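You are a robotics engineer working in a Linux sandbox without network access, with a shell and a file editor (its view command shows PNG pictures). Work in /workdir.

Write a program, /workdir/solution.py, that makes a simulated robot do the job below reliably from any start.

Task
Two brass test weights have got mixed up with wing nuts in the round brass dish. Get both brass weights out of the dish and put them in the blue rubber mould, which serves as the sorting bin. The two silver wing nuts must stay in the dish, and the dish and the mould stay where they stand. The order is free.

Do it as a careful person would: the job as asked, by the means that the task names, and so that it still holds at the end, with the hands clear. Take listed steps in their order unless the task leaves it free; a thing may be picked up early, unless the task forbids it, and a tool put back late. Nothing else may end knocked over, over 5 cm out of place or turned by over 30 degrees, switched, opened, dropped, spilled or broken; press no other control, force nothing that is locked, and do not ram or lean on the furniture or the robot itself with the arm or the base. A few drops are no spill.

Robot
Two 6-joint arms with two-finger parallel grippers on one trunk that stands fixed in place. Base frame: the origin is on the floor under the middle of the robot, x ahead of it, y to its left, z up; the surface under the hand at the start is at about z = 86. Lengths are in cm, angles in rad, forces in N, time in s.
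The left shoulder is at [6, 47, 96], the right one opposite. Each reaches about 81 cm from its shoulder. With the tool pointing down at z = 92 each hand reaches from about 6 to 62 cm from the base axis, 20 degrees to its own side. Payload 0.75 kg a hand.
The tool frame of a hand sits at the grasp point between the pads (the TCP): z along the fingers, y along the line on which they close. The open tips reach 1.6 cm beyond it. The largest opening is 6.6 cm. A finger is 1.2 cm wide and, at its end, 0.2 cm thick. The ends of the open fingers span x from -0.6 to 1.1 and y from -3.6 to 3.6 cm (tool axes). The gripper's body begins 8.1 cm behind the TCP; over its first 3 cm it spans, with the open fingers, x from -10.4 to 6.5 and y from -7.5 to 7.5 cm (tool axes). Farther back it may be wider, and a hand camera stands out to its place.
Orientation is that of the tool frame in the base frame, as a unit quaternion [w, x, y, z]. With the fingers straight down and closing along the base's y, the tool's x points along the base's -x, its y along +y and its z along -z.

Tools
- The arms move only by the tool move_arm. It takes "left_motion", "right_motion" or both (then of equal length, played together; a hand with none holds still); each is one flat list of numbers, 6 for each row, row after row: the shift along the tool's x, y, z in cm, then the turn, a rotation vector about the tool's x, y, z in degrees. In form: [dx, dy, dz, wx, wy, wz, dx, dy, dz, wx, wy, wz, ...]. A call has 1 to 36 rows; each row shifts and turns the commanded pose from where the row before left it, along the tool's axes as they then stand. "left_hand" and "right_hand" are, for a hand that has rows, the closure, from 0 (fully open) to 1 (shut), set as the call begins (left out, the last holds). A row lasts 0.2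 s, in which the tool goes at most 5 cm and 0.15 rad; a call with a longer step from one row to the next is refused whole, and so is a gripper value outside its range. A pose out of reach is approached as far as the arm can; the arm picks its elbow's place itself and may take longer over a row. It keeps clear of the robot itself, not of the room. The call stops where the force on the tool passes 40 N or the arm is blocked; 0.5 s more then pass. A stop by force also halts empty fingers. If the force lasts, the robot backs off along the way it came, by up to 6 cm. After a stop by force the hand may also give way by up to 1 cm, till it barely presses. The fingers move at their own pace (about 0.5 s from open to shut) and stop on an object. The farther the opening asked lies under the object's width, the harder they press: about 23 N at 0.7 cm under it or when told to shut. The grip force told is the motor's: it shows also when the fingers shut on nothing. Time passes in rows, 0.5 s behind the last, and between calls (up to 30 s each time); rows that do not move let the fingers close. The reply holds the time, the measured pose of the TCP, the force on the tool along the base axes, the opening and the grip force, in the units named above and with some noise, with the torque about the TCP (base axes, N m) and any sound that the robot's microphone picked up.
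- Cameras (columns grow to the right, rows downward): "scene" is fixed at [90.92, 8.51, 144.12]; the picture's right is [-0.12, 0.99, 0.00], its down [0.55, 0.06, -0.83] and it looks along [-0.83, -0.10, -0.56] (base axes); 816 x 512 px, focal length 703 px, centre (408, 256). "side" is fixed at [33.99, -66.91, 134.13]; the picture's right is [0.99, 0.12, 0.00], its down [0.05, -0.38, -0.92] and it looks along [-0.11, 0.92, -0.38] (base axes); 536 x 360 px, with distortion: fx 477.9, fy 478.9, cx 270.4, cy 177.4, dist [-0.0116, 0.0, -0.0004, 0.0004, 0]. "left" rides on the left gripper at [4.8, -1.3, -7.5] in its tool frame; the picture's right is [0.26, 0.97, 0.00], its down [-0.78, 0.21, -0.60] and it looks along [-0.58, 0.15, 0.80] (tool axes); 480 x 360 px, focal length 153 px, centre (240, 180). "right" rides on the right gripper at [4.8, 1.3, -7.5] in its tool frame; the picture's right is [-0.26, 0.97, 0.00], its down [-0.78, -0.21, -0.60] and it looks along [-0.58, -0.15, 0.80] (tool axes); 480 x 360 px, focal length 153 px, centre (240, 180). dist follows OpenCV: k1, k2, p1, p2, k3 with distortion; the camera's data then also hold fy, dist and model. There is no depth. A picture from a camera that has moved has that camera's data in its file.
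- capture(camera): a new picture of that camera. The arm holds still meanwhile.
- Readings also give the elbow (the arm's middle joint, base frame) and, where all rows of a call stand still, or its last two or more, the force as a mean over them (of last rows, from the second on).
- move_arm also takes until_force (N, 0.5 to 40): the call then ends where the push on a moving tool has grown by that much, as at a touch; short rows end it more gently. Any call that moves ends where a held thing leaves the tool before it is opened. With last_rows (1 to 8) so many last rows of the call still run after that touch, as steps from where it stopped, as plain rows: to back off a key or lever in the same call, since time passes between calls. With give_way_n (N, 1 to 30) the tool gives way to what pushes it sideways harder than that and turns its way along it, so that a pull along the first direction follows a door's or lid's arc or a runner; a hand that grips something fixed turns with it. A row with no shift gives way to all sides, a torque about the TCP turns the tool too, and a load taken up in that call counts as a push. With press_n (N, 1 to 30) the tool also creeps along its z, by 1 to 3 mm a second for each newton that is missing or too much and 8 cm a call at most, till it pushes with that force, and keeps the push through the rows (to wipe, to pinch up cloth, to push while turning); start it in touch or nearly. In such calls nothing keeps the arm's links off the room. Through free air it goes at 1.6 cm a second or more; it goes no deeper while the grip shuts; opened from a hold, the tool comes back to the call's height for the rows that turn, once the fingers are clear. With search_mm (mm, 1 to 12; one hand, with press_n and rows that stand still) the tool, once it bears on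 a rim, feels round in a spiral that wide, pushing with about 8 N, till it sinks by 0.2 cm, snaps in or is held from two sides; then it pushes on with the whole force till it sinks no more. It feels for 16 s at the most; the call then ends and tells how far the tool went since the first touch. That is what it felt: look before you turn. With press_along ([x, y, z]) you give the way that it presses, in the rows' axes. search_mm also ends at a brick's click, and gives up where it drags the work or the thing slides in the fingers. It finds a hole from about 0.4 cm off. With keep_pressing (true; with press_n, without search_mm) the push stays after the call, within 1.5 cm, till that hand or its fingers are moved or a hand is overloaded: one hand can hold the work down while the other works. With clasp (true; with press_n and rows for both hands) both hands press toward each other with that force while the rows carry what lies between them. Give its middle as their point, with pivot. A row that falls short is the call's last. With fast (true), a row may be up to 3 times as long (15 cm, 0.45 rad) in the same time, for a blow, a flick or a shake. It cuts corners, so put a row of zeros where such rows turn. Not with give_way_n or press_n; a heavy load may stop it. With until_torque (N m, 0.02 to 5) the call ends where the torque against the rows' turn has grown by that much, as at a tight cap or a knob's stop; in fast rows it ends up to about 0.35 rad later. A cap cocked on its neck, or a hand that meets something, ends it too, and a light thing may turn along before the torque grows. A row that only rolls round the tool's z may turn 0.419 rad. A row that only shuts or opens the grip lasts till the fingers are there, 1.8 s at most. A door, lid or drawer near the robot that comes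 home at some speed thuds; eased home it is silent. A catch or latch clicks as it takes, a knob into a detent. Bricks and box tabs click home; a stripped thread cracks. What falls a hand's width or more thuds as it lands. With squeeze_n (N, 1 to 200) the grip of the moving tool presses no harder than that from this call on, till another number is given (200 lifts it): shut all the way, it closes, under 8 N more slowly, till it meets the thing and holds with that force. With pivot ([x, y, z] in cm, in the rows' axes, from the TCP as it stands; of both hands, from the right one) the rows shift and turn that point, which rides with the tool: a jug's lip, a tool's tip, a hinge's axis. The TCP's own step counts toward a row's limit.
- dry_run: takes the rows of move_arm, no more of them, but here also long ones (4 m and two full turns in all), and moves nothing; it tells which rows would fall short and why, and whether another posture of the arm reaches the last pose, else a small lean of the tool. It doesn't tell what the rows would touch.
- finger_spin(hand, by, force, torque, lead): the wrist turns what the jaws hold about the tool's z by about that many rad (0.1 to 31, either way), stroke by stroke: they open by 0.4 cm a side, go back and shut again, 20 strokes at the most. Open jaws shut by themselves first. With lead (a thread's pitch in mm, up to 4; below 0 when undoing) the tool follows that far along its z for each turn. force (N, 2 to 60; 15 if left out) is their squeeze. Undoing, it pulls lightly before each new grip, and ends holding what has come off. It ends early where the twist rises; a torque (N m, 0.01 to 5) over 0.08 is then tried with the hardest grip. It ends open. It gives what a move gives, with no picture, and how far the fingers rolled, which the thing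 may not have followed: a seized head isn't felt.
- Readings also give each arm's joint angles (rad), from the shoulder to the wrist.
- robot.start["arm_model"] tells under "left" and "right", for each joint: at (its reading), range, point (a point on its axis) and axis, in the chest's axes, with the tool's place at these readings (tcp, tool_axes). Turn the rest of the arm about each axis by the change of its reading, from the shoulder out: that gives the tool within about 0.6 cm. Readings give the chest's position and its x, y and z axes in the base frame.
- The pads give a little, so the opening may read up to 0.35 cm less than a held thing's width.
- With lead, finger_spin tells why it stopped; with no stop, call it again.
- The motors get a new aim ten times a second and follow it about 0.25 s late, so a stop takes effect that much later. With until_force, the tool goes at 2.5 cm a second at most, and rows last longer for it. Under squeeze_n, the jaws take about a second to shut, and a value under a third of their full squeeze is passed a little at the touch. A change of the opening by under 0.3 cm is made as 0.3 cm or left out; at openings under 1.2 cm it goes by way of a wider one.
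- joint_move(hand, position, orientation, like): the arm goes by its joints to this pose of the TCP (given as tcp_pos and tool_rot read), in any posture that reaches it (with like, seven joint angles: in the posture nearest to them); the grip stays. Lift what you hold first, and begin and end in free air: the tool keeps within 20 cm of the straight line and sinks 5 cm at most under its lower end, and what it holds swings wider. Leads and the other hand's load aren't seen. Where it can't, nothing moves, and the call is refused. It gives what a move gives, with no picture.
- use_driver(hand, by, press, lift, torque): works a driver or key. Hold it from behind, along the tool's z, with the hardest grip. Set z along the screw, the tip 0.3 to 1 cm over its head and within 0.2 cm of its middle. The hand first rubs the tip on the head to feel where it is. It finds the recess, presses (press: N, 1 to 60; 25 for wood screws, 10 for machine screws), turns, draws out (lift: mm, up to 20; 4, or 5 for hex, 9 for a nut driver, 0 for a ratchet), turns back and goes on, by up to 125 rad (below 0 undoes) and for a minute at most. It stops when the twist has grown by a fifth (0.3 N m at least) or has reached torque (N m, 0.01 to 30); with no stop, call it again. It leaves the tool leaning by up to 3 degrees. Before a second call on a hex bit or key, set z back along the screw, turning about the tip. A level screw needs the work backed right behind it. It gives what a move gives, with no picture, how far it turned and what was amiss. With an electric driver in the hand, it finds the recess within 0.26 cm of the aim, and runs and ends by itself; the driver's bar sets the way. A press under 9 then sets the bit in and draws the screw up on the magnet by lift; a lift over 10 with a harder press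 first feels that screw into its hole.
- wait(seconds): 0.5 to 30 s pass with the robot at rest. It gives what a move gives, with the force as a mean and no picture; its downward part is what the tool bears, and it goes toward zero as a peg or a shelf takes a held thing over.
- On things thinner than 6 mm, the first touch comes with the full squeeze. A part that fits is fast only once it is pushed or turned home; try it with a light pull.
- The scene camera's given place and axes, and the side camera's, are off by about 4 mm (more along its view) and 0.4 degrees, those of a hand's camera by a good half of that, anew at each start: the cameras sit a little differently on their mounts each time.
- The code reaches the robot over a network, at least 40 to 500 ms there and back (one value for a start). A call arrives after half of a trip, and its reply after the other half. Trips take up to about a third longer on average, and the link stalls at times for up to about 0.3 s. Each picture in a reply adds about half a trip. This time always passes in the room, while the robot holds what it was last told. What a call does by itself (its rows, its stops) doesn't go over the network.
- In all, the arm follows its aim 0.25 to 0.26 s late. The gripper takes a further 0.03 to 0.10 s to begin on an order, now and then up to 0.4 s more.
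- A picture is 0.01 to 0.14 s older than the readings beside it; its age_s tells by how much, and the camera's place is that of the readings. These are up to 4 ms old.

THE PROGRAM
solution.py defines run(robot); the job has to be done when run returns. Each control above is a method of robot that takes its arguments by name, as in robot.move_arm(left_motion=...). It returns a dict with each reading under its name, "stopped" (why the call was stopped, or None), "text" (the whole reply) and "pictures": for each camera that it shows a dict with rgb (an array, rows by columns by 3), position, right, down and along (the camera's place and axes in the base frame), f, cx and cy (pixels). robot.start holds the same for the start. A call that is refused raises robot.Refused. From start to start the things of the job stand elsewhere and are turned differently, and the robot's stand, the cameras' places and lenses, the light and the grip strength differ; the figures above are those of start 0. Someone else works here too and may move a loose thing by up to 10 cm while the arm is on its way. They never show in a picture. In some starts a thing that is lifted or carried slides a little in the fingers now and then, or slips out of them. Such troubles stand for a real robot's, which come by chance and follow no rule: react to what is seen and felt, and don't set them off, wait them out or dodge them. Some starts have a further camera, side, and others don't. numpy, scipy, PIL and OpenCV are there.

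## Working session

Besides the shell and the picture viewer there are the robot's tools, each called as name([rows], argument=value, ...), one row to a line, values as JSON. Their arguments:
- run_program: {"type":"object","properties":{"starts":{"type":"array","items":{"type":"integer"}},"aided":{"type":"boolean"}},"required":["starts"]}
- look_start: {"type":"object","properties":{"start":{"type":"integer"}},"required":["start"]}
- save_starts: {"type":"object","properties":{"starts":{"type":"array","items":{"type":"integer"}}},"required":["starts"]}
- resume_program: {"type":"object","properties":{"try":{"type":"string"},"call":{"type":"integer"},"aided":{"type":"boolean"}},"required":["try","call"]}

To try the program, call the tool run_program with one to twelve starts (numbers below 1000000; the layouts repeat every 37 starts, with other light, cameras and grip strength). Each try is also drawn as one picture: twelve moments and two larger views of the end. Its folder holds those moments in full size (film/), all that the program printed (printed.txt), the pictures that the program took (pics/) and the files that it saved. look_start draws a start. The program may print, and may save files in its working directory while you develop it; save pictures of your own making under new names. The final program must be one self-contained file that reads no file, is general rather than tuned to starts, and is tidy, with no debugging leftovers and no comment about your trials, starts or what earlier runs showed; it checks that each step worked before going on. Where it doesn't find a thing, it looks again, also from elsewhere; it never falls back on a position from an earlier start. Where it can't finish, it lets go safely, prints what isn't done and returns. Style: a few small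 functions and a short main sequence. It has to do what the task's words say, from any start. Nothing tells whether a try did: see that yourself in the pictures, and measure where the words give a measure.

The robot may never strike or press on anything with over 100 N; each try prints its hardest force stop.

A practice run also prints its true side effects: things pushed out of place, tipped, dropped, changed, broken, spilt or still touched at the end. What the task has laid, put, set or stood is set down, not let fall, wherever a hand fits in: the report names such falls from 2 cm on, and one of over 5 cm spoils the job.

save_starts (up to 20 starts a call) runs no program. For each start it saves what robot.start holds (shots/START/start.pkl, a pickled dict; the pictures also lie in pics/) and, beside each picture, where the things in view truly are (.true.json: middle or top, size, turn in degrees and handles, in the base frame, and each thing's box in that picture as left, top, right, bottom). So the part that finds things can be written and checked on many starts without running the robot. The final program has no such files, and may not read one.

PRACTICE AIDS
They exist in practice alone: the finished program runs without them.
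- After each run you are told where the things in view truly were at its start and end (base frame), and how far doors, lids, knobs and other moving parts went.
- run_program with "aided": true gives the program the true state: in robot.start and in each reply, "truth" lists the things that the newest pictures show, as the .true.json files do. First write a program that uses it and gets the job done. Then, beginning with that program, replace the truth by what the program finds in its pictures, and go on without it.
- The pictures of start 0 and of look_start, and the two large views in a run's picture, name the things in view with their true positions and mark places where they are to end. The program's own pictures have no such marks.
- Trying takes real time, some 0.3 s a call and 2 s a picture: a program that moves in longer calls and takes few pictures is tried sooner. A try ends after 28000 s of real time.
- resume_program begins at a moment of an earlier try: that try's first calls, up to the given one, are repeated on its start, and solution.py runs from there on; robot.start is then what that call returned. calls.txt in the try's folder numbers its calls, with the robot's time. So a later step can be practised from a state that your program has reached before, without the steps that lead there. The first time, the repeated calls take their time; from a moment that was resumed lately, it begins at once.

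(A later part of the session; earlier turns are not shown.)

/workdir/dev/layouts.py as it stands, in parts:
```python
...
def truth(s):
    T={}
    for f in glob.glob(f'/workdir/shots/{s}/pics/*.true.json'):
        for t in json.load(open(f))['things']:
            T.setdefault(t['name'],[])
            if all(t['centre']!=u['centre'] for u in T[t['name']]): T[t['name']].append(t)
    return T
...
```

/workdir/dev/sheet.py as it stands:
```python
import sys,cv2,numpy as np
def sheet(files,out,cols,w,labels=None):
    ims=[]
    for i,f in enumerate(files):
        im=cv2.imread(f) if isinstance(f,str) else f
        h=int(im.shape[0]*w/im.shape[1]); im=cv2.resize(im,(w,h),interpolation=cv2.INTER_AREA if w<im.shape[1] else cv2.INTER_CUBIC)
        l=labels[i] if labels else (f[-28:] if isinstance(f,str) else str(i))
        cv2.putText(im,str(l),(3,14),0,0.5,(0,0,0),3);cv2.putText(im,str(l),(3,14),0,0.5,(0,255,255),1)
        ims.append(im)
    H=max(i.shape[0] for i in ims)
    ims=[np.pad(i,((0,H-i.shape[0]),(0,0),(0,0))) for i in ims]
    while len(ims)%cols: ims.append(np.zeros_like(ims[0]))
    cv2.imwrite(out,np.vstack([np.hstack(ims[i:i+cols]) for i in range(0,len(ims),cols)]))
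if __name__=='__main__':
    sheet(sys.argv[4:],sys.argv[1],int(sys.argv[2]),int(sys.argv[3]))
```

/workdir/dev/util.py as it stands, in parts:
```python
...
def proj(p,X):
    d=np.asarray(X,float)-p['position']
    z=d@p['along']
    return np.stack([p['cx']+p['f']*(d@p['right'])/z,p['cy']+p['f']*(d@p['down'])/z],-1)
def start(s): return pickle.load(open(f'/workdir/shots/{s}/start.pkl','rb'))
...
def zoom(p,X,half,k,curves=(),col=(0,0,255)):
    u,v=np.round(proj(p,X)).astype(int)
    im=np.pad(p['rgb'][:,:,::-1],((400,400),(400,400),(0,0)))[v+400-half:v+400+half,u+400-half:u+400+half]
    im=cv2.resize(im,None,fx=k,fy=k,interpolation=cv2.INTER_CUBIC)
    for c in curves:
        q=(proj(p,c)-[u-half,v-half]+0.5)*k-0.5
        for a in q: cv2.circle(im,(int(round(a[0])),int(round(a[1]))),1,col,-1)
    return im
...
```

View /workdir/dev/a.png

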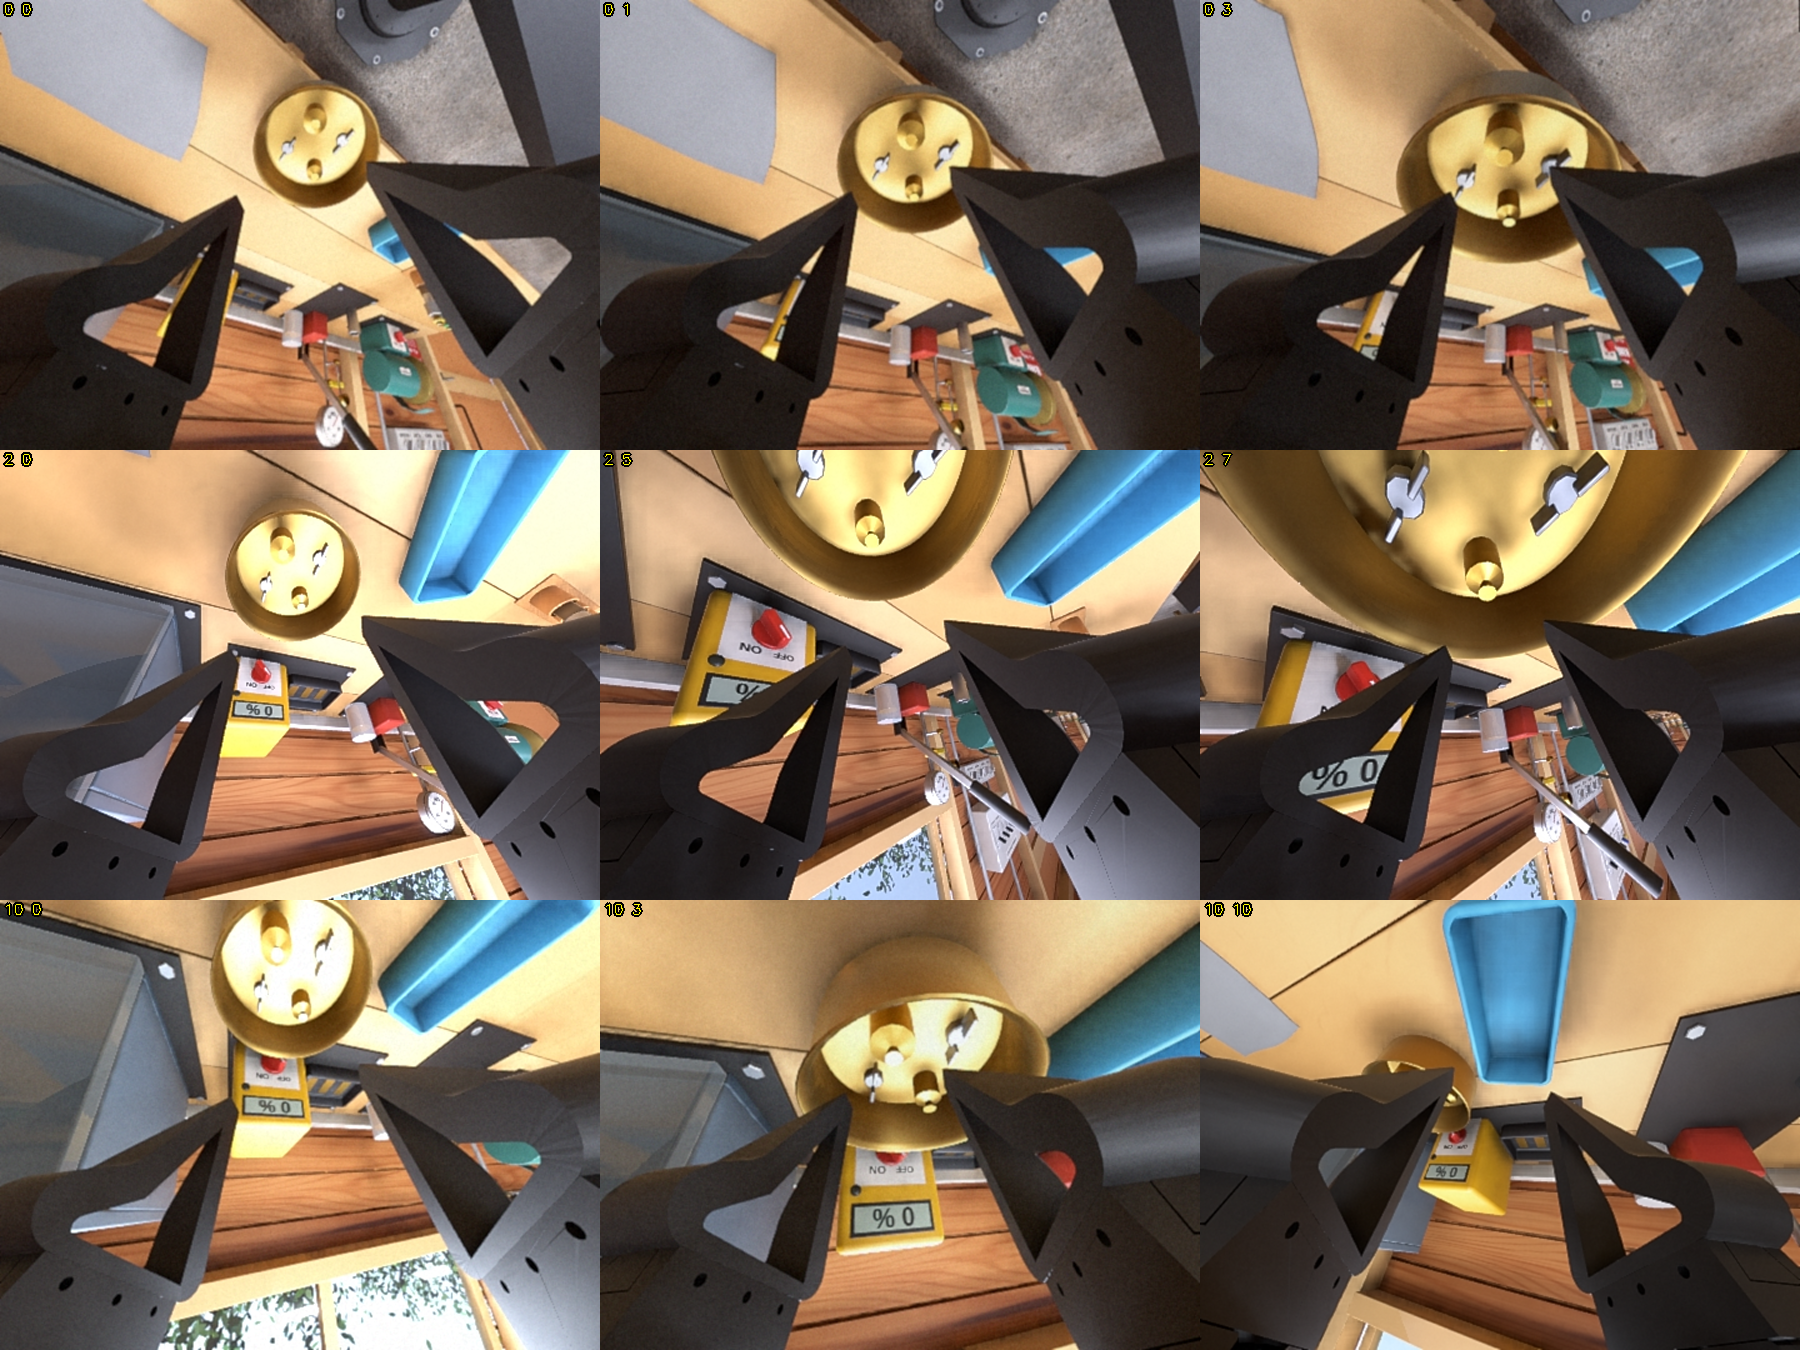

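```bash
cd /workdir; cp solution.py dev/collect1.py; cat > solution.py <<'E'
import numpy as np, pickle
from scipy.spatial.transform import Rotation as Rot
def pose(r,h):
    w,x,y,z=r[h+'_tool_rot']
    return np.array(r[h+'_tcp_pos'],float),Rot.from_quat([x,y,z,w]).as_matrix()
def rows(p0,R0,p1,R1,step=2.0,astep=0.12):
    rv=Rot.from_matrix(R0.T@R1).as_rotvec()
    n=int(max(1,np.ceil(np.linalg.norm(p1-p0)/step),np.ceil(np.linalg.norm(rv)/astep)))
    out=[];R=R0
    for i in range(n):
        out+=list(R.T@(p1-p0)/n)+list(np.degrees(rv/n))
        R=R@Rot.from_rotvec(rv/n).as_matrix()
    return [float(v) for v in out]
def run(robot):
    log=[]; s=robot.start
    cmd={h:list(pose(s,h)) for h in ('left','right')}
    def go(h,p,R,tag,**k):
        p=np.array(p,float)
        r=robot.move_arm(**{h+'_motion':rows(*cmd[h],p,R)},**k)
        cmd[h]=[p,R]
        if r['stopped']: print(tag,r['stopped']); cmd[h]=list(pose(r,h))
        log.append(dict(kind='move',tag=tag,hand=h,cmd=(p,R),r=r)); return r
    def cap(c,tag):
        r=robot.capture(camera=c); log.append(dict(kind='cap',tag=tag,hand=c,r=r)); return r
    go('right',[28,-30,112],cmd['right'][1],'park')
    eye=np.array(s['pictures']['scene']['position']); p=np.array([48,9,126.])
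    v=(eye-p)/np.linalg.norm(eye-p); z=np.array([0,-1.,0]); z-=v*(z@v); z/=np.linalg.norm(z)
    R0=np.stack([-v,np.cross(z,-v),z],1)
    go('left',[35,15,120],cmd['left'][1]@Rot.from_euler('z',90,degrees=True).as_matrix(),'pre')
    for a in (90,60,30,0,-45,-90):
        R=R0@Rot.from_euler('z',a,degrees=True).as_matrix()
        r=go('left',p,R,f'roll{a}',left_hand=0.0); cap('scene',f'roll{a}')
        print(a,r['left_tcp_pos'],r['left_joint angles'])
        if a==0:
            for c in (0.0,0.3,0.6,1.0):
                r=go('left',p,R,f'c{c}',left_hand=c); r=go('left',p,R,f'c{c}'); cap('scene',f'c{c}'); cap('left',f'c{c}'); print(c,r['left_gripper_width'])
    pickle.dump(dict(start=s,log=log),open('log.pkl','wb'))
E
```

```text
(no output)
```

run_program(starts=[0], aided=true)

```text
start 0: the program ran to its end; ended at 27 s after 30 calls; force stops 0; side effects: none; picture: runs/006_start0/film.png
truly, at the start (base frame, cm): middle test weight middle [41.3, -4.4, 88.0], turned 5.0 degrees; soap mould middle [37.6, 15.3, 88.5], turned 1.0 degrees; large test weight middle [36.6, -8.8, 88.2], turned 5.0 degrees; brass dish middle [38.9, -6.6, 88.9], turned 5.0 degrees; wing nut middle [41.6, -8.9, 87.2], turned 5.0 degrees; wing nut middle [36.2, -4.3, 87.2], turned 5.0 degrees; workshop rag middle [47.8, -28.6, 86.1], its own corners [[41.4, -38.5, 86.1], [56.0, -36.6, 86.1], [54.0, -19.1, 86.1], [39.4, -20.9, 86.2]], 100% lying open; diesel injector middle [44.5, 32.0, 92.5], turned 5.0 degrees; diesel injector middle [44.2, 36.0, 92.5], turned 5.0 degrees; diesel injector middle [43.9, 40.0, 92.5], turned 5.0 degrees; injector rack middle [44.0, 38.0, 88.0], turned 5.0 degrees; vice crank middle [34.7, -53.1, 94.3], turned to 0.0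 degrees (shut 0.0, open 360.0); diesel injector middle [43.5, 44.0, 92.5], turned 5.0 degrees; blow booth door middle [68.9, -29.3, 97.7], turned to 0.0 degrees (shut 0.0, open 105.0); bench vice jaw middle [46.0, -52.1, 94.3], slid to 0.0 (shut 0.0, open 5.6)
truly, at the end (base frame, cm): middle test weight middle [41.3, -4.4, 88.0], turned 5.0 degrees; soap mould middle [37.6, 15.3, 88.5], turned 1.0 degrees; large test weight middle [36.6, -8.8, 88.2], turned 5.0 degrees; vice crank middle [34.7, -53.1, 94.3], turned to 0.0 degrees (shut 0.0, open 360.0); workshop rag middle [47.8, -28.6, 86.1], its own corners [[41.4, -38.5, 86.1], [56.0, -36.6, 86.1], [54.0, -19.1, 86.1], [39.4, -20.9, 86.2]], 100% lying open; bench vice jaw middle [46.0, -52.1, 94.3], slid to 0.0 (shut 0.0, open 5.6); injector tester pump lever middle [70.8, 32.2, 109.9], turned to -0.0 degrees (shut 0.0, open 40.0); wing nut middle [41.6, -8.9, 87.2], turned 5.0 degrees; brass dish middle [38.9, -6.6, 88.9], turned 5.0 degrees; wing nut middle [36.2, -4.3, 87.2], turned 5.0 degrees; diesel injector middle [44.5, 32.0, 92.5], turned 5.0 degrees; diesel injector middle [44.2, 36.0, 92.5], turned 5.0 degrees; pressure pipe union middle [75.5, 38.1, 108.0], turned to 85.0 degrees (shut 0.0, open 85.0); diesel injector middle [43.9, 40.0, 92.5], turned 5.0 degrees; blow booth door middle [68.9, -29.3, 97.7], turned to 0.0 degrees (shut 0.0, open 105.0); diesel injector middle [43.5, 44.0, 92.5], turned 5.0 degrees
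truly, parts that move: vice crank turns from 0 (shut) to 360 (open) degrees: 0 at the start, 0 to 0 on the way, 0 at the end; blow booth door turns from 0 (shut) to 105 (open) degrees: 0 at the start, 0 to 0 on the way, 0 at the end; bench vice jaw slides from 0 (shut) to 56 (open) mm: 0 at the start, 0 to 0 on the way, 0 at the end; injector tester pump lever turns from 0 (shut) to 40 (open) degrees: -0 at the start, -0 to -0 on the way, -0 at the end; pressure pipe union turns from 0 (shut) to 85 (open) degrees: 85 at the start, 85 to 85 on the way, 85 at the end
90 [47.26, 13.21, 124.42] [0.403, 0.066, 0.0, 1.545, 1.609, 0.841, -2.039]
60 [47.33, 13.19, 124.34] [0.405, 0.066, 0.0, 1.55, 1.623, 0.84, -1.529]
30 [47.39, 13.07, 124.08] [0.405, 0.072, 0.0, 1.55, 1.621, 0.841, -1.004]
0 [47.34, 13.02, 124.16] [0.407, 0.072, 0.0, 1.55, 1.628, 0.843, -0.489]
0.0 6.59
0.3 4.61
0.6 2.6
1.0 0.0
-45 [47.35, 13.02, 124.15] [0.407, 0.072, 0.0, 1.55, 1.628, 0.843, 0.305]
-90 [47.43, 13.13, 124.13] [0.405, 0.073, 0.0, 1.55, 1.63, 0.841, 1.082]
```

```bash
cd /workdir/dev; cat > v2.py <<'E'
from util import *
D=pickle.load(open('../runs/006_start0/log.pkl','rb'))
ims=[];L=[];H=[]
for e in D['log']:
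    if e['kind']=='move': last=e['r']
    elif e['hand']=='scene':
        p=e['r']['pictures']['scene'];t,R=pose(last,'left')
        im=zoom(p,t-4*R[:,2],130,3)
        im=(255*(im/255.)**0.6).astype(np.uint8)
        ims.append(im);L.append(e['tag'])
    else: H.append((255*(e['r']['pictures']['left']['rgb'][:,:,::-1]/255.)**0.6).astype(np.uint8))
print(L)
sheet([ims[i] for i in (0,1,2,3,6,8)],'a.png',3,640,[L[i] for i in (0,1,2,3,6,8)])
sheet(H,'b.png',2,720)
E
python3 v2.py
```

```text
['roll90', 'roll60', 'roll30', 'roll0', 'c0.0', 'c0.3', 'c0.6', 'c1.0', 'roll-45', 'roll-90']
```

View /workdir/dev/a.png

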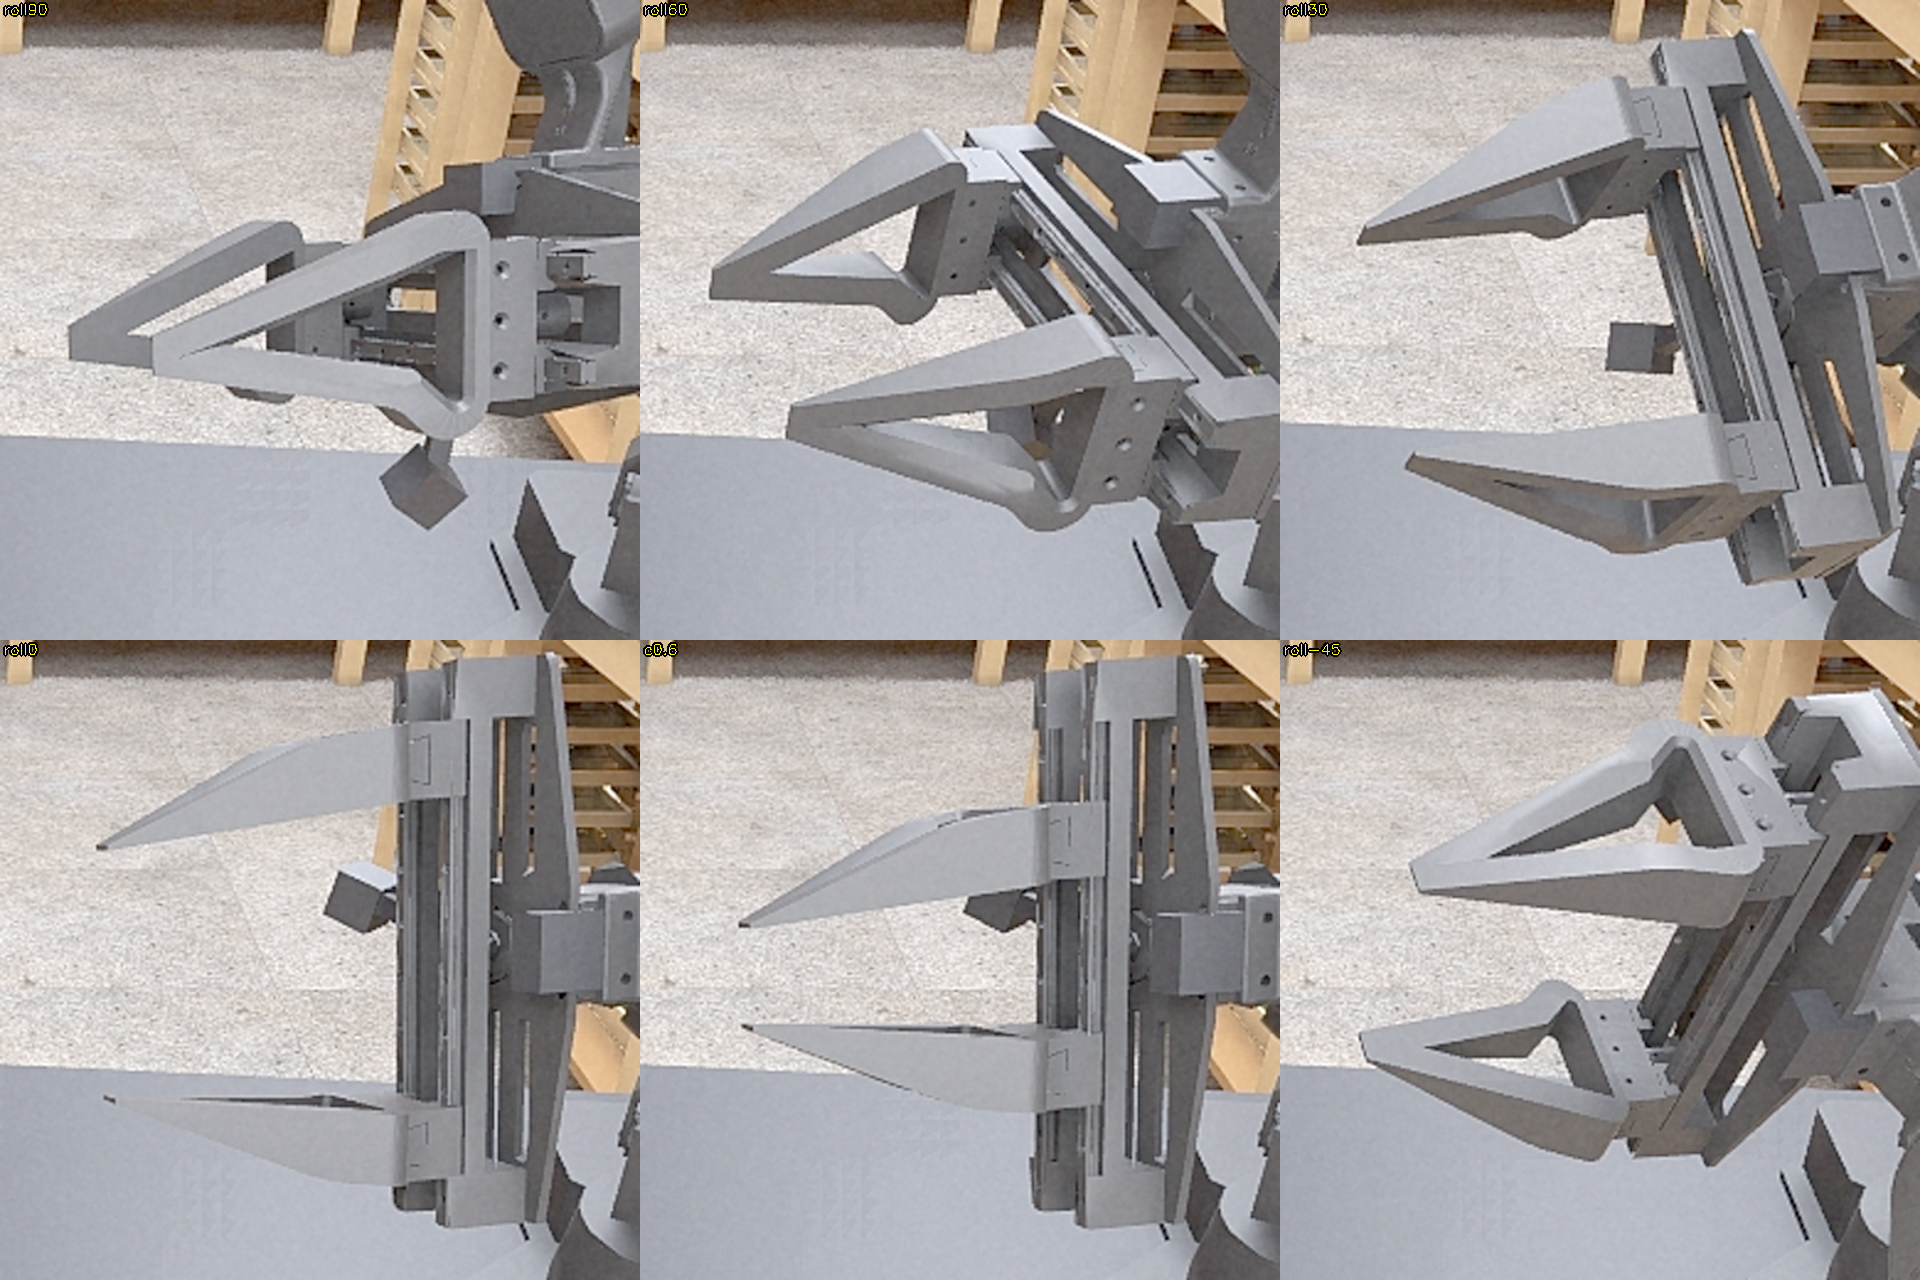

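```bash
cd /workdir/dev; cat > v3.py <<'E'
from util import *
from scipy.optimize import least_squares
D=pickle.load(open('../runs/006_start0/log.pkl','rb'))
S={}
for e in D['log']:
    if e['kind']=='move': last=e['r']
    elif e['hand']=='scene': S[e['tag']]=(e['r']['pictures']['scene'],*pose(last,'left'),last['left_gripper_width'])
k=640/260
obs={'roll90':((0,0),[(153,354.5),(69,342)],(423,486)),'roll60':((640,0),[(710.5,282.5),(788.5,422)],None),'roll30':((1280,0),[(1359.5,238),(1408,462)],(1633,347)),'roll0':((0,640),[(98,848),(106,1099)],(357,896)),'roll-45':((1280,640),[(1414.5,878.5),(1364.5,1046.5)],None)}
def world(x,tag,P):
    p,t,R,w=S[tag]; Q=Rot.from_rotvec(x[3:6]).as_matrix()
    return t+x[:3]+np.asarray(P)@(Q@R).T
def px(tag,q):
    p,t,R,w=S[tag];u=np.round(proj(p,t-4*R[:,2]))
    return (np.array(q)-obs[tag][0])/k+u-130
def res(x):
    r=[]
    for tag,(o,tips,cube) in obs.items():
        q=proj(S[tag][0],world(x,tag,[[x[6],-3.36,1.6],[x[6],3.36,1.6]]));m=px(tag,tips)
        r+=list(min((q-m).ravel(),(q[::-1]-m).ravel(),key=np.linalg.norm))
        if cube: r+=list(proj(S[tag][0],world(x,tag,x[7:10]))-px(tag,cube))
    return np.r_[r,x[:3]*.3,x[3:6]*10]
s=least_squares(res,np.r_[np.zeros(6),.3,5,-1.3,-8]);x=s.x;print(x.round(2),np.degrees(x[3:6]).round(1),s.fun.round(1))
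SEC=np.array([(1.6,-0.2,0.7,0,.2),(-3.4,-2.2,1.6,.3,2.35),(-5.3,-3.0,2.5,.45,2.6),(-6.4,-3.0,2.5,.5,2.6)])
ims=[]
for tag in ('roll90','roll60','roll30','roll0','c0.6','roll-45'):
    p,t,R,w=S[tag];cv=[]
    zz=np.linspace(1.6,-6.4,40)
    F=[np.interp(-zz,-SEC[:,0],SEC[:,i]) for i in range(1,5)]
    for sg in(-1,1):
        for a in(0,1):
            for b in (2,3): cv.append(world(x,tag,np.stack([F[a],sg*(w/2+F[b]),zz],1)))
    for a in(-1.9,1.9):
        cv.append(world(x,tag,[(a,y,-7.8) for y in np.linspace(-7.5,7.5,40)]))
    im=zoom(p,t-4*R[:,2],130,3,[c for c in cv]);ims.append((255*(im/255.)**0.6).astype(np.uint8))
sheet(ims,'a.png',3,600)
E
python3 v3.py
```

```text
[ 0.09 -0.47  0.02  0.    0.03 -0.02  0.34  5.27 -1.33 -8.13] [ 0.3  2.  -1. ] [-0.1  1.1 -0.4  0.6 -0.9  0.3 -0.4  0.5 -0.2 -0.2  0.1 -1.7  1.  -1.3
  1.5 -0.   0.6  0.3  1.5  0.2 -0.6  0.1 -0.8  0.  -1.3  0.2  0.  -0.1
  0.   0.   0.3 -0.2]
```

View /workdir/dev/a.png

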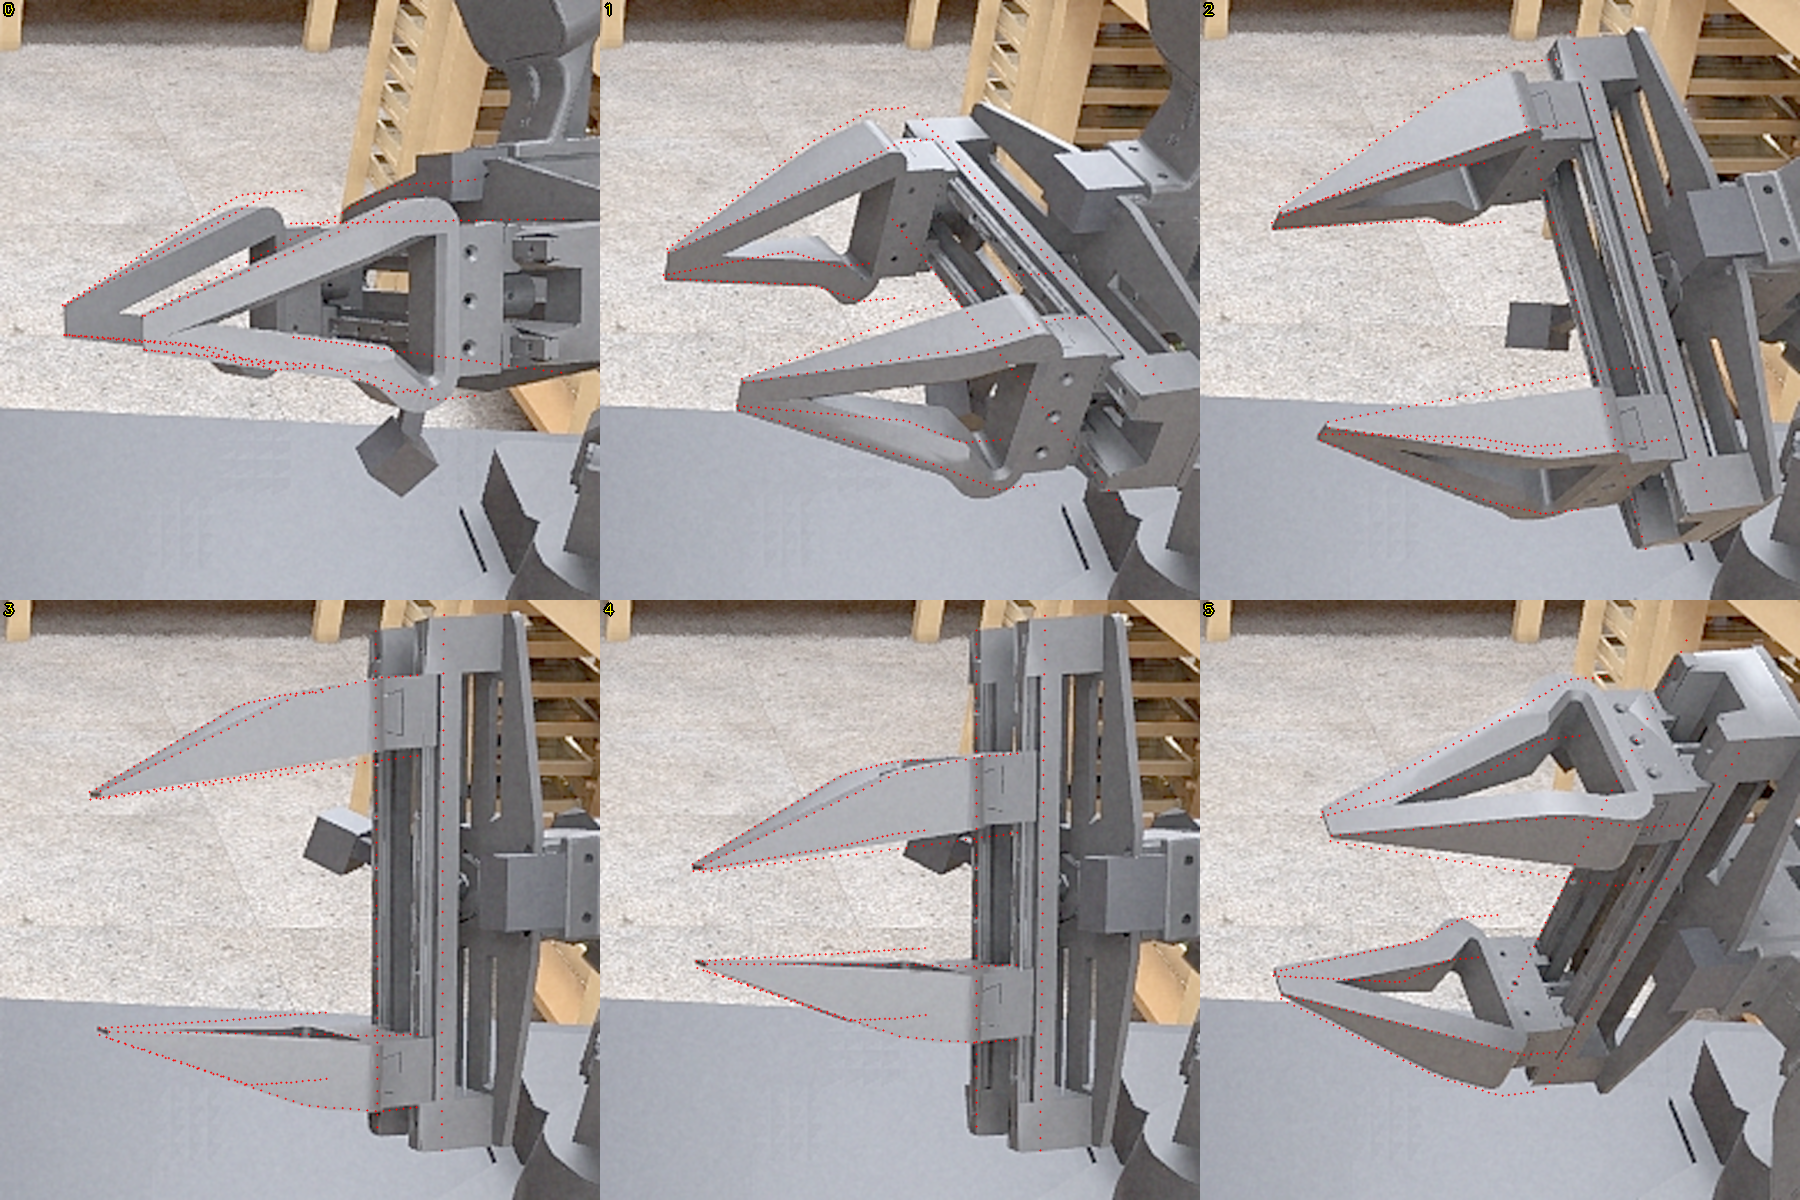

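```bash
cd /workdir/dev; cat > perc.py <<'E'
import copy
from dataclasses import dataclass

import cv2
import numpy as np
from scipy.spatial.transform import Rotation

BENCH = 86.0
UP = np.array([0.0, 0.0, 1.0])
DISH_RIM_R, DISH_RIM_Z, DISH_FLOOR_R, DISH_FLOOR_Z = 6.8, 91.6, 6.35, 86.4
MOULD_HALF, MOULD_WALL, MOULD_CORNER, MOULD_RIM_Z, MOULD_FLOOR_Z = np.array([6.5, 3.75]), 0.5, 1.0, 91.0, 86.5
SIZES = {"large": (1.3, 2.5, 3.6), "small": (1.1, 2.1, 3.2)}
BLURS = (5.0, 3.0, 1.5, 0.6)
FINGER = np.array([(1.6, -0.1, 0.8, 0.0, 0.2), (-3.4, -2.0, 1.85, 0.45, 2.3), (-5.3, -2.7, 2.8, 0.65, 2.55), (-6.4, -2.5, 2.6, 0.7, 2.6)])

def unit(v):
    return v / (np.linalg.norm(v, axis=-1, keepdims=True) + 1e-9)

def dot(a, b):
    return (a * b).sum(-1)

def vec(x, y, z):
    return np.stack(np.broadcast_arrays(x, y, z), -1).astype(float)

def heading(angle):
    return vec(np.cos(angle), np.sin(angle), 0)

def grid(*values):
    return np.stack(np.meshgrid(*values, indexing="ij"), -1).reshape(-1, len(values)).astype(float)

def disc(middle, radius, step):
    offsets = grid(*[np.arange(-radius, radius + step, step)] * 2)
    return middle[:2] + offsets[np.linalg.norm(offsets, axis=1) <= radius]

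def tilt_of(level):
    return Rotation.from_rotvec(vec(level[..., 1], level[..., 2], 0)).as_matrix()

def finger_points(width, depths):
    x0, x1, inner, outer = (np.interp(-depths, -FINGER[:, 0], FINGER[:, i]) for i in range(1, 5))
    one = np.stack([vec(x, width / 2 + y, depths) for x in (x0, x1) for y in (inner, outer)])
    return np.stack([one, one * [1, -1, 1]])

class View:
    def __init__(self, picture):
        self.rgb, self.f = picture["rgb"], picture["f"]
        self.centre = complex(picture["cx"] - 0.5, picture["cy"] - 0.5)
        if "dist" in picture:
            lens = np.array([[self.f, 0, picture["cx"]], [0, picture["fy"], picture["cy"]], [0, 0, 1]])
            ideal = np.array([lens[0], [0, self.f, picture["cy"]], lens[2]])
            self.rgb = cv2.undistort(self.rgb, lens, np.array(picture["dist"], float), None, ideal)
        self.eye = np.array(picture["position"], float)
        self.axes = np.array([picture["right"], picture["down"], picture["along"]], float)
        self.tcp, self.level, self.slack = self.eye, np.zeros(3), np.array([0.4, 0.007, 0.007])
        light = cv2.GaussianBlur(np.log(self.rgb.astype(np.float32) + 25), (0, 0), 0.8)
        slope = (cv2.Sobel(light, -1, 1, 0) + 1j * cv2.Sobel(light, -1, 0, 1)) / 8
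        size = np.sqrt((abs(slope) ** 2).sum(-1))
        field = (slope ** 2).sum(-1) / (size + 1e-4) / (cv2.GaussianBlur(size, (0, 0), 3) + 0.02)
        self.set_edges(np.dstack([field.real, field.imag]).astype(np.float32))
        self.clear = np.ones(size.shape, np.float32)
        self.hsv = cv2.cvtColor(cv2.GaussianBlur(self.rgb, (0, 0), 1).astype(np.float32) / 255, cv2.COLOR_RGB2HSV)
        hue, sat, val = self.hsv.transpose(2, 0, 1)
        self.blue = ((abs(hue - 200) < 17) & (sat > 0.35) & (val > 0.15)).astype(np.float32)
        self.brass = ((abs(hue - 42) < 16) & (sat > 0.5) & (val > 0.1)).astype(np.float32)

    def set_edges(self, field):
        self.field = field
        self.edges = [cv2.GaussianBlur(field, (0, 0), b) * np.float32(np.sqrt(1 + b * b / 2)) for b in BLURS]

    def hide(self, bodies):
        for body in bodies:
            pixels = self.project(body.reshape(-1, 3))
            corners = np.clip(np.c_[pixels.real, pixels.imag], -3000, 3000).astype(np.int32)
            cv2.fillConvexPoly(self.clear, cv2.convexHull(corners), 0)
        self.clear = cv2.erode(self.clear, np.ones((7, 7)))
        self.set_edges(self.field * self.clear[..., None])

    def levelled(self, level):
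        turn = tilt_of(level) @ tilt_of(self.level).T
        view = copy.copy(self)
        view.level, view.tcp = level, self.tcp + (level - self.level)[..., :1] * UP
        view.eye = view.tcp + turn @ (self.eye - self.tcp)
        view.axes = self.axes @ np.swapaxes(turn, -1, -2)
        if level.ndim > 1:
            view.eye = view.eye[:, None]
        return view

    def project(self, points):
        local = (points - self.eye) @ np.swapaxes(self.axes, -1, -2)
        return self.centre + self.f * (local[..., 0] + 1j * local[..., 1]) / np.maximum(local[..., 2], 1e-3)

    def sample(self, image, pixels):
        flat = pixels.reshape(len(pixels), -1)
        x, y = (np.clip(part, -9, 9999).astype(np.float32) for part in (flat.real, flat.imag))
        return cv2.remap(image, x, y, cv2.INTER_LINEAR).reshape(pixels.shape + image.shape[2:])

    def trace(self, outline):
        points, tangents, facing = outline
        pixels = self.project(points)
        along = self.project(points + 0.01 * tangents) - pixels
        return pixels, 1j * np.exp(1j * np.angle(along)), facing

    def edge(self, pixels, normals, blur):
        field, doubled = self.sample(self.edges[blur], pixels), normals ** 2
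        return field[..., 0] * doubled.real + field[..., 1] * doubled.imag

    def match(self, outline, blur):
        pixels, normals, facing = self.trace(outline)
        seen = facing * self.sample(self.clear, pixels)
        total = (np.minimum(self.edge(pixels, normals, blur), 1.2) * seen).sum(-1)
        return total / np.maximum(seen.sum(-1), 0.45 * pixels.shape[-1])

def join(*parts):
    points, tangents, facing = zip(*[np.broadcast_arrays(p, t, np.asarray(f)[..., None]) for p, t, f in parts])
    return np.concatenate(points, -2), np.concatenate(tangents, -2), np.concatenate(facing, -2)[..., 0]

def at_height(points, eye, z):
    return points + (eye - points) * ((z - points[..., 2]) / (eye - points)[..., 2])[..., None]

def outside_dish(points, dish):
    return np.linalg.norm(points[..., :2] - dish[..., :2], axis=-1) - DISH_RIM_R

def outside_mould(points, mould):
    offset = vec(points[..., 0] - mould[..., 0], points[..., 1] - mould[..., 1], 0)
    local = np.stack([dot(offset, heading(mould[..., 2] + turn)) for turn in (0, np.pi / 2)], -1)
    beyond = abs(local) - MOULD_HALF + MOULD_CORNER
    return np.linalg.norm(np.maximum(beyond, 0), axis=-1) + np.minimum(beyond.max(-1), 0) - MOULD_CORNER

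def dish_outline(poses, eye):
    out = heading(np.linspace(0, 2 * np.pi, 48, endpoint=False))
    around = np.cross(UP, out)
    middle = vec(poses[:, :1], poses[:, 1:2], 0)
    floor = middle + DISH_FLOOR_R * out + DISH_FLOOR_Z * UP
    return join((middle + DISH_RIM_R * out + DISH_RIM_Z * UP, around, True),
                (floor, around, outside_dish(at_height(floor, eye, DISH_RIM_Z), middle) < -0.1))

def mould_outline(poses, eye):
    long, short = heading(poses[:, 2:3]), heading(poses[:, 2:3] + np.pi / 2)
    middle = vec(poses[:, :1], poses[:, 1:2], BENCH)
    parts = []
    for out, along, (reach, length), count in ((short, long, MOULD_HALF[::-1], 10), (long, short, MOULD_HALF, 6)):
        steps = np.linspace(-1, 1, count)[:, None] * (length - MOULD_CORNER)
        for side in (out, -out):
            foot = middle + reach * side + steps * along
            top = foot + (MOULD_RIM_Z - BENCH) * UP
            parts += [(top, along, True), (top - MOULD_WALL * side, along, True), (foot, along, dot(side, eye - foot) > 0)]
    return join(*parts)

def weight_outline(foot, axis, size, eye):
    radius, body, height = SIZES[size]
    foot, axis = foot[:, None], axis[..., None, :]
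    across = unit(np.cross(axis, eye - foot))
    near = np.cross(across, axis)
    angles = np.linspace(0, 2 * np.pi, 20, endpoint=False)[:, None]
    out = np.cos(angles) * near + np.sin(angles) * across
    around = np.cross(axis, out)
    base, shoulder = foot + radius * out, foot + radius * out + body * axis
    knob = foot + 0.5 * out[:, ::2] + height * axis
    facing = dot(out, eye - base) > 0
    parts = [(base, around, facing | (dot(axis, eye - base) < 0)),
             (shoulder, around, facing | (dot(axis + 0.55 * out, eye - shoulder) > 0)),
             (knob, around[:, ::2], dot(axis, eye - knob) > 0)]
    cosine = np.minimum(radius / dot(near, eye - foot), 1)[..., None]
    for side in (across, -across):
        edge = foot + radius * (cosine * near + np.sqrt(1 - cosine ** 2) * side)
        parts.append((edge + np.linspace(0.15, 0.85, 6)[:, None] * body * axis, axis, cosine[..., 0] < 0.5))
    return join(*parts)

def align(view, outline, guesses, spread, widths):
    def trace(states):
        seen = view.levelled(states[:, :3])
        return seen.trace(outline(states[:, 3:], seen.eye))

    first = np.c_[np.tile(view.level, (len(guesses), 1)), guesses]
    states, stiffness = first.copy(), 1 / np.square(spread)
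    for width in widths:
        pixels, normals, facing = trace(states)
        offsets = np.linspace(-2, 2, 21) * width
        strength = view.edge(pixels[..., None] + offsets * normals[..., None], normals[..., None], 3 if width < 4 else 2)
        pull = np.maximum(strength, 0) ** 3 * np.exp(-0.5 * (offsets / width) ** 2)
        shift = dot(pull, offsets) / (pull.sum(-1) + 1e-9)
        trust = facing * np.minimum(pull.max(-1), 0.5) / (width ** 2 + 2 * shift ** 2)
        slopes = np.stack([((trace(states + step)[0] - pixels) / normals).real * 1e4
                           for step in 1e-4 * np.eye(len(spread))], 1)
        normal = slopes * trust[:, None] @ slopes.transpose(0, 2, 1) + np.diag(stiffness)
        push = dot(slopes, (trust * shift)[:, None]) - stiffness * (states - first)
        states += np.linalg.solve(normal, push[..., None])[..., 0]
    seen = view.levelled(states[:, :3])
    return states, seen.match(outline(states[:, 3:], seen.eye), 3)

def peaks(view, outline, places, blur, count, apart):
    values = np.concatenate([view.match(outline(places[i:i + 1000], view.eye), blur) for i in range(0, len(places), 1000)])
    found = []
    while len(found) < count and np.isfinite(values.max()):
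        found.append(places[values.argmax()])
        values[np.linalg.norm(places - found[-1], axis=1) < apart] = -np.inf
    return np.array(found)

def share(view, mask, points):
    pixels = view.project(points)
    clear = view.sample(view.clear, pixels)
    return dot(view.sample(mask, pixels), clear) / np.maximum(clear.sum(-1), 0.3 * clear.shape[-1])

def find_vessel(view, kind, near, radius):
    outline, mask, reach, turns = {"dish": (dish_outline, view.brass, 6.5, None),
                                   "mould": (mould_outline, view.blue, 3.5, np.arange(0, np.pi, np.pi / 20))}[kind]
    mouth = disc(np.zeros(2), reach, reach / 3)
    coloured = lambda p: share(view, mask, vec(p[:, :1] + mouth[:, 0], p[:, 1:2] + mouth[:, 1], MOULD_RIM_Z))
    places = disc(near, radius, 0.6)
    places = places[coloured(places) > 0.35]
    if not len(places):
        return None, view, 0
    if turns is not None:
        places = np.c_[np.repeat(places, len(turns), 0), np.tile(turns, len(places))]
    guesses = peaks(view, outline, places, 0, 16, 1.0)
    spread = np.r_[view.slack, [2.0, 2.0, 0.2][:places.shape[1]]]
    states, scores = align(view, outline, guesses, spread, (6, 5, 4, 3, 3, 2, 2, 1.5, 1.5, 1, 1, 1))
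    best = states[scores.argmax()]
    return best[3:], view.levelled(best[:3]), scores.max()
E
cat > t4.py <<'E'
from util import *
from perc import *
import time
np.set_printoptions(precision=2,suppress=True,linewidth=200)
for s in range(37):
    st=start(s);T=truth(s)
    c=(np.array(T['large test weight'][0]['centre'][:2])+T['middle test weight'][0]['centre'][:2])/2;B=np.r_[T['soap mould'][0]['centre'][:2],np.radians(T['soap mould'][0]['yaw'])]
    o=f'{s:2d}';t=time.time()
    for cam in ('scene','side'):
        v=View(st['pictures'][cam])
        for k,g in(('dish',c),('mould',B)):
            x,u,sc=find_vessel(v,k,np.array([48,0.]),45)
            if x is None: o+='  none         ';continue
            e=np.linalg.norm(x[:2]-g[:2])
            o+=f'  {k[0]} {e:5.1f}{"!" if e>2 else " "} {sc:.2f}'
            if k=='mould': o+=f' {(np.degrees(x[2]-g[2])+90)%180-90:4.0f}'
    print(o,f'{time.time()-t:.1f}s')
E
python3 t4.py
```

```text
 0  d   0.9  1.07  m   0.5  1.06   -0  d   0.9  1.09  m   2.2! 0.88   -1 0.6s
 1  d   1.6  1.02  m   0.3  1.00    0  d   0.6  1.05  m   2.1! 1.05   -0 0.6s
 2  d   0.4  1.12  m   0.6  1.12    0  d   0.6  1.10  m   2.1! 1.08    0 0.6s
 3  d   0.2  1.09  m   0.3  0.93   -0  d   0.4  1.06  m   1.5  1.06   -0 0.6s
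 4  d   0.7  1.07  m   0.5  1.09    0  d   0.3  1.01  m   1.1  1.03   -0 0.6s
 5  d   0.8  1.10  m   0.5  1.11   -0  d   0.1  1.04  m   0.2  0.82   -0 0.5s
 6  d   0.8  1.09  m   0.8  1.07    0  d   0.7  1.09  m   0.8  0.93   -1 0.5s
 7  d   0.4  0.96  m   0.6  1.02    1  d   0.9  0.97  m   1.4  1.08   -0 0.6s
 8  d   1.0  1.09  m   0.4  0.87    1  d   0.3  0.99  m   0.5  1.06   -0 0.6s
 9  d   0.7  1.03  m   1.2  0.94    1  d   0.5  1.03  m   0.7  0.87   -2 0.6s
10  d   1.3  1.14  m   1.0  1.05   -0  d   0.2  1.02  m   0.7  1.07   -1 0.6s
11  d   1.0  1.12  m   1.0  0.95   -0  d   0.2  1.07  m   1.0  1.01   -3 0.6s
12  d   0.7  1.14  m   0.3  1.01    0  d   2.1! 1.00  m   0.9  1.03    0 0.6s
13  d   1.2  1.07  m   1.2  1.12   -1  d   0.6  1.05  m   1.8  0.98   -1 0.6s
14  d   1.0  1.14  m   1.2  1.05   -0  d   0.1  1.06  m   1.3  1.02    0 0.6s
15  d   0.2  1.09  m   0.1  0.94    2  d   0.1  0.97  m   0.1  1.09    0 0.6s
16  d   0.7  1.07  m   0.4  1.08    0  d   0.6  1.07  m   1.1  1.10    1 0.5s
17  d   0.5  0.92  m   0.3  0.98   -0  d   0.5  0.96  m   1.3  1.07    0 0.6s
18  d   0.1  1.10  m   0.3  0.98    0  d   0.4  1.09  m   0.8  1.07   -0 0.5s
19  d   0.6  1.17  m   0.8  1.02   -0  d   0.8  1.07  m   1.8  0.86    1 0.6s
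20  d   0.8  1.10  m   0.7  1.02    1  d   0.9  1.04  m   0.7  1.09    1 0.6s
21  d   0.5  0.84  m   0.8  0.60   -2  d   0.1  0.96  m   0.7  0.88    0 0.5s
22  d   1.0  1.00  m   0.6  1.09    1  d   0.8  1.02  m   1.2  1.06    0 0.7s
23  d   1.0  1.12  m   0.9  1.12    1  d   0.1  1.00  m   0.6  0.98   -1 0.6s
24  d   0.1  1.09  m   0.4  1.08   -0  d   0.1  0.97  m   1.2  1.02   -0 0.7s
25  d   0.8  1.16  m   1.0  1.14    0  d   0.1  1.00  m   7.4! 0.74   23 0.6s
26  d   0.6  1.16  m   1.0  1.01   -0  d   0.7  1.05  m   0.9  0.99   -1 0.7s
27  d   0.8  1.11  m   1.1  1.00    0  d   0.6  1.10  m   1.3  1.05    1 0.7s
28  d   0.4  1.10  m   0.5  1.07    1  d   1.3  1.01  m   0.6  0.92    2 0.5s
29  d   0.5  1.10  m   1.3  1.04    1  d   0.5  1.10  m   1.8  1.10    1 0.6s
30  d   1.2  0.96  m   1.0  0.85   -0  d   0.3  1.05  m   1.2  0.89   -0 0.5s
31  d   0.9  1.09  m   0.6  1.07    0  d   2.1! 1.05  m   2.3! 0.83   -0 0.6s
32  d   0.9  1.09  m   1.1  1.10    0  d   0.7  1.02  m   3.9! 0.68  -42 0.6s
33  d   0.8  1.09  m   0.5  1.06   -1  d   0.4  0.94  m   0.6  1.05   -1 0.6s
34  d   0.5  1.03  m   1.3  1.05   -1  d   1.6  1.10  m   0.3  0.93   -1 0.6s
35  d   0.7  1.13  m   0.7  1.14    1  d   0.7  0.93  m   0.7  1.07   -1 0.6s
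36  d   0.5  1.01  m   0.2  1.06   -0  d   0.2  1.08  m   2.3! 0.98    0 0.6s
```

```bash
cd /workdir/dev; cat > v4.py <<'E'
from util import *
from perc import *
ims=[]
for h in ('left','right'):
    acc=[]
    for s in range(37):
        st=start(s);acc.append(st['pictures'][h]['rgb'].astype(np.float32))
    m=np.median(acc,0).astype(np.uint8)
    p=dict(st['pictures'][h]);p['rgb']=(255*(m/255.)**0.6).astype(np.uint8);p['cx']-=.5;p['cy']-=.5
    t,R=pose(st,h)
    P=finger_points(6.6,np.linspace(1.6,-6.4,41)).reshape(-1,3)
    ims.append(zoom(p,t+R@[0,0,-2],240,2,[t+P@R.T])[120:840])
sheet(ims,'a.png',2,960)
E
python3 v4.py
```

```text
(no output)
```

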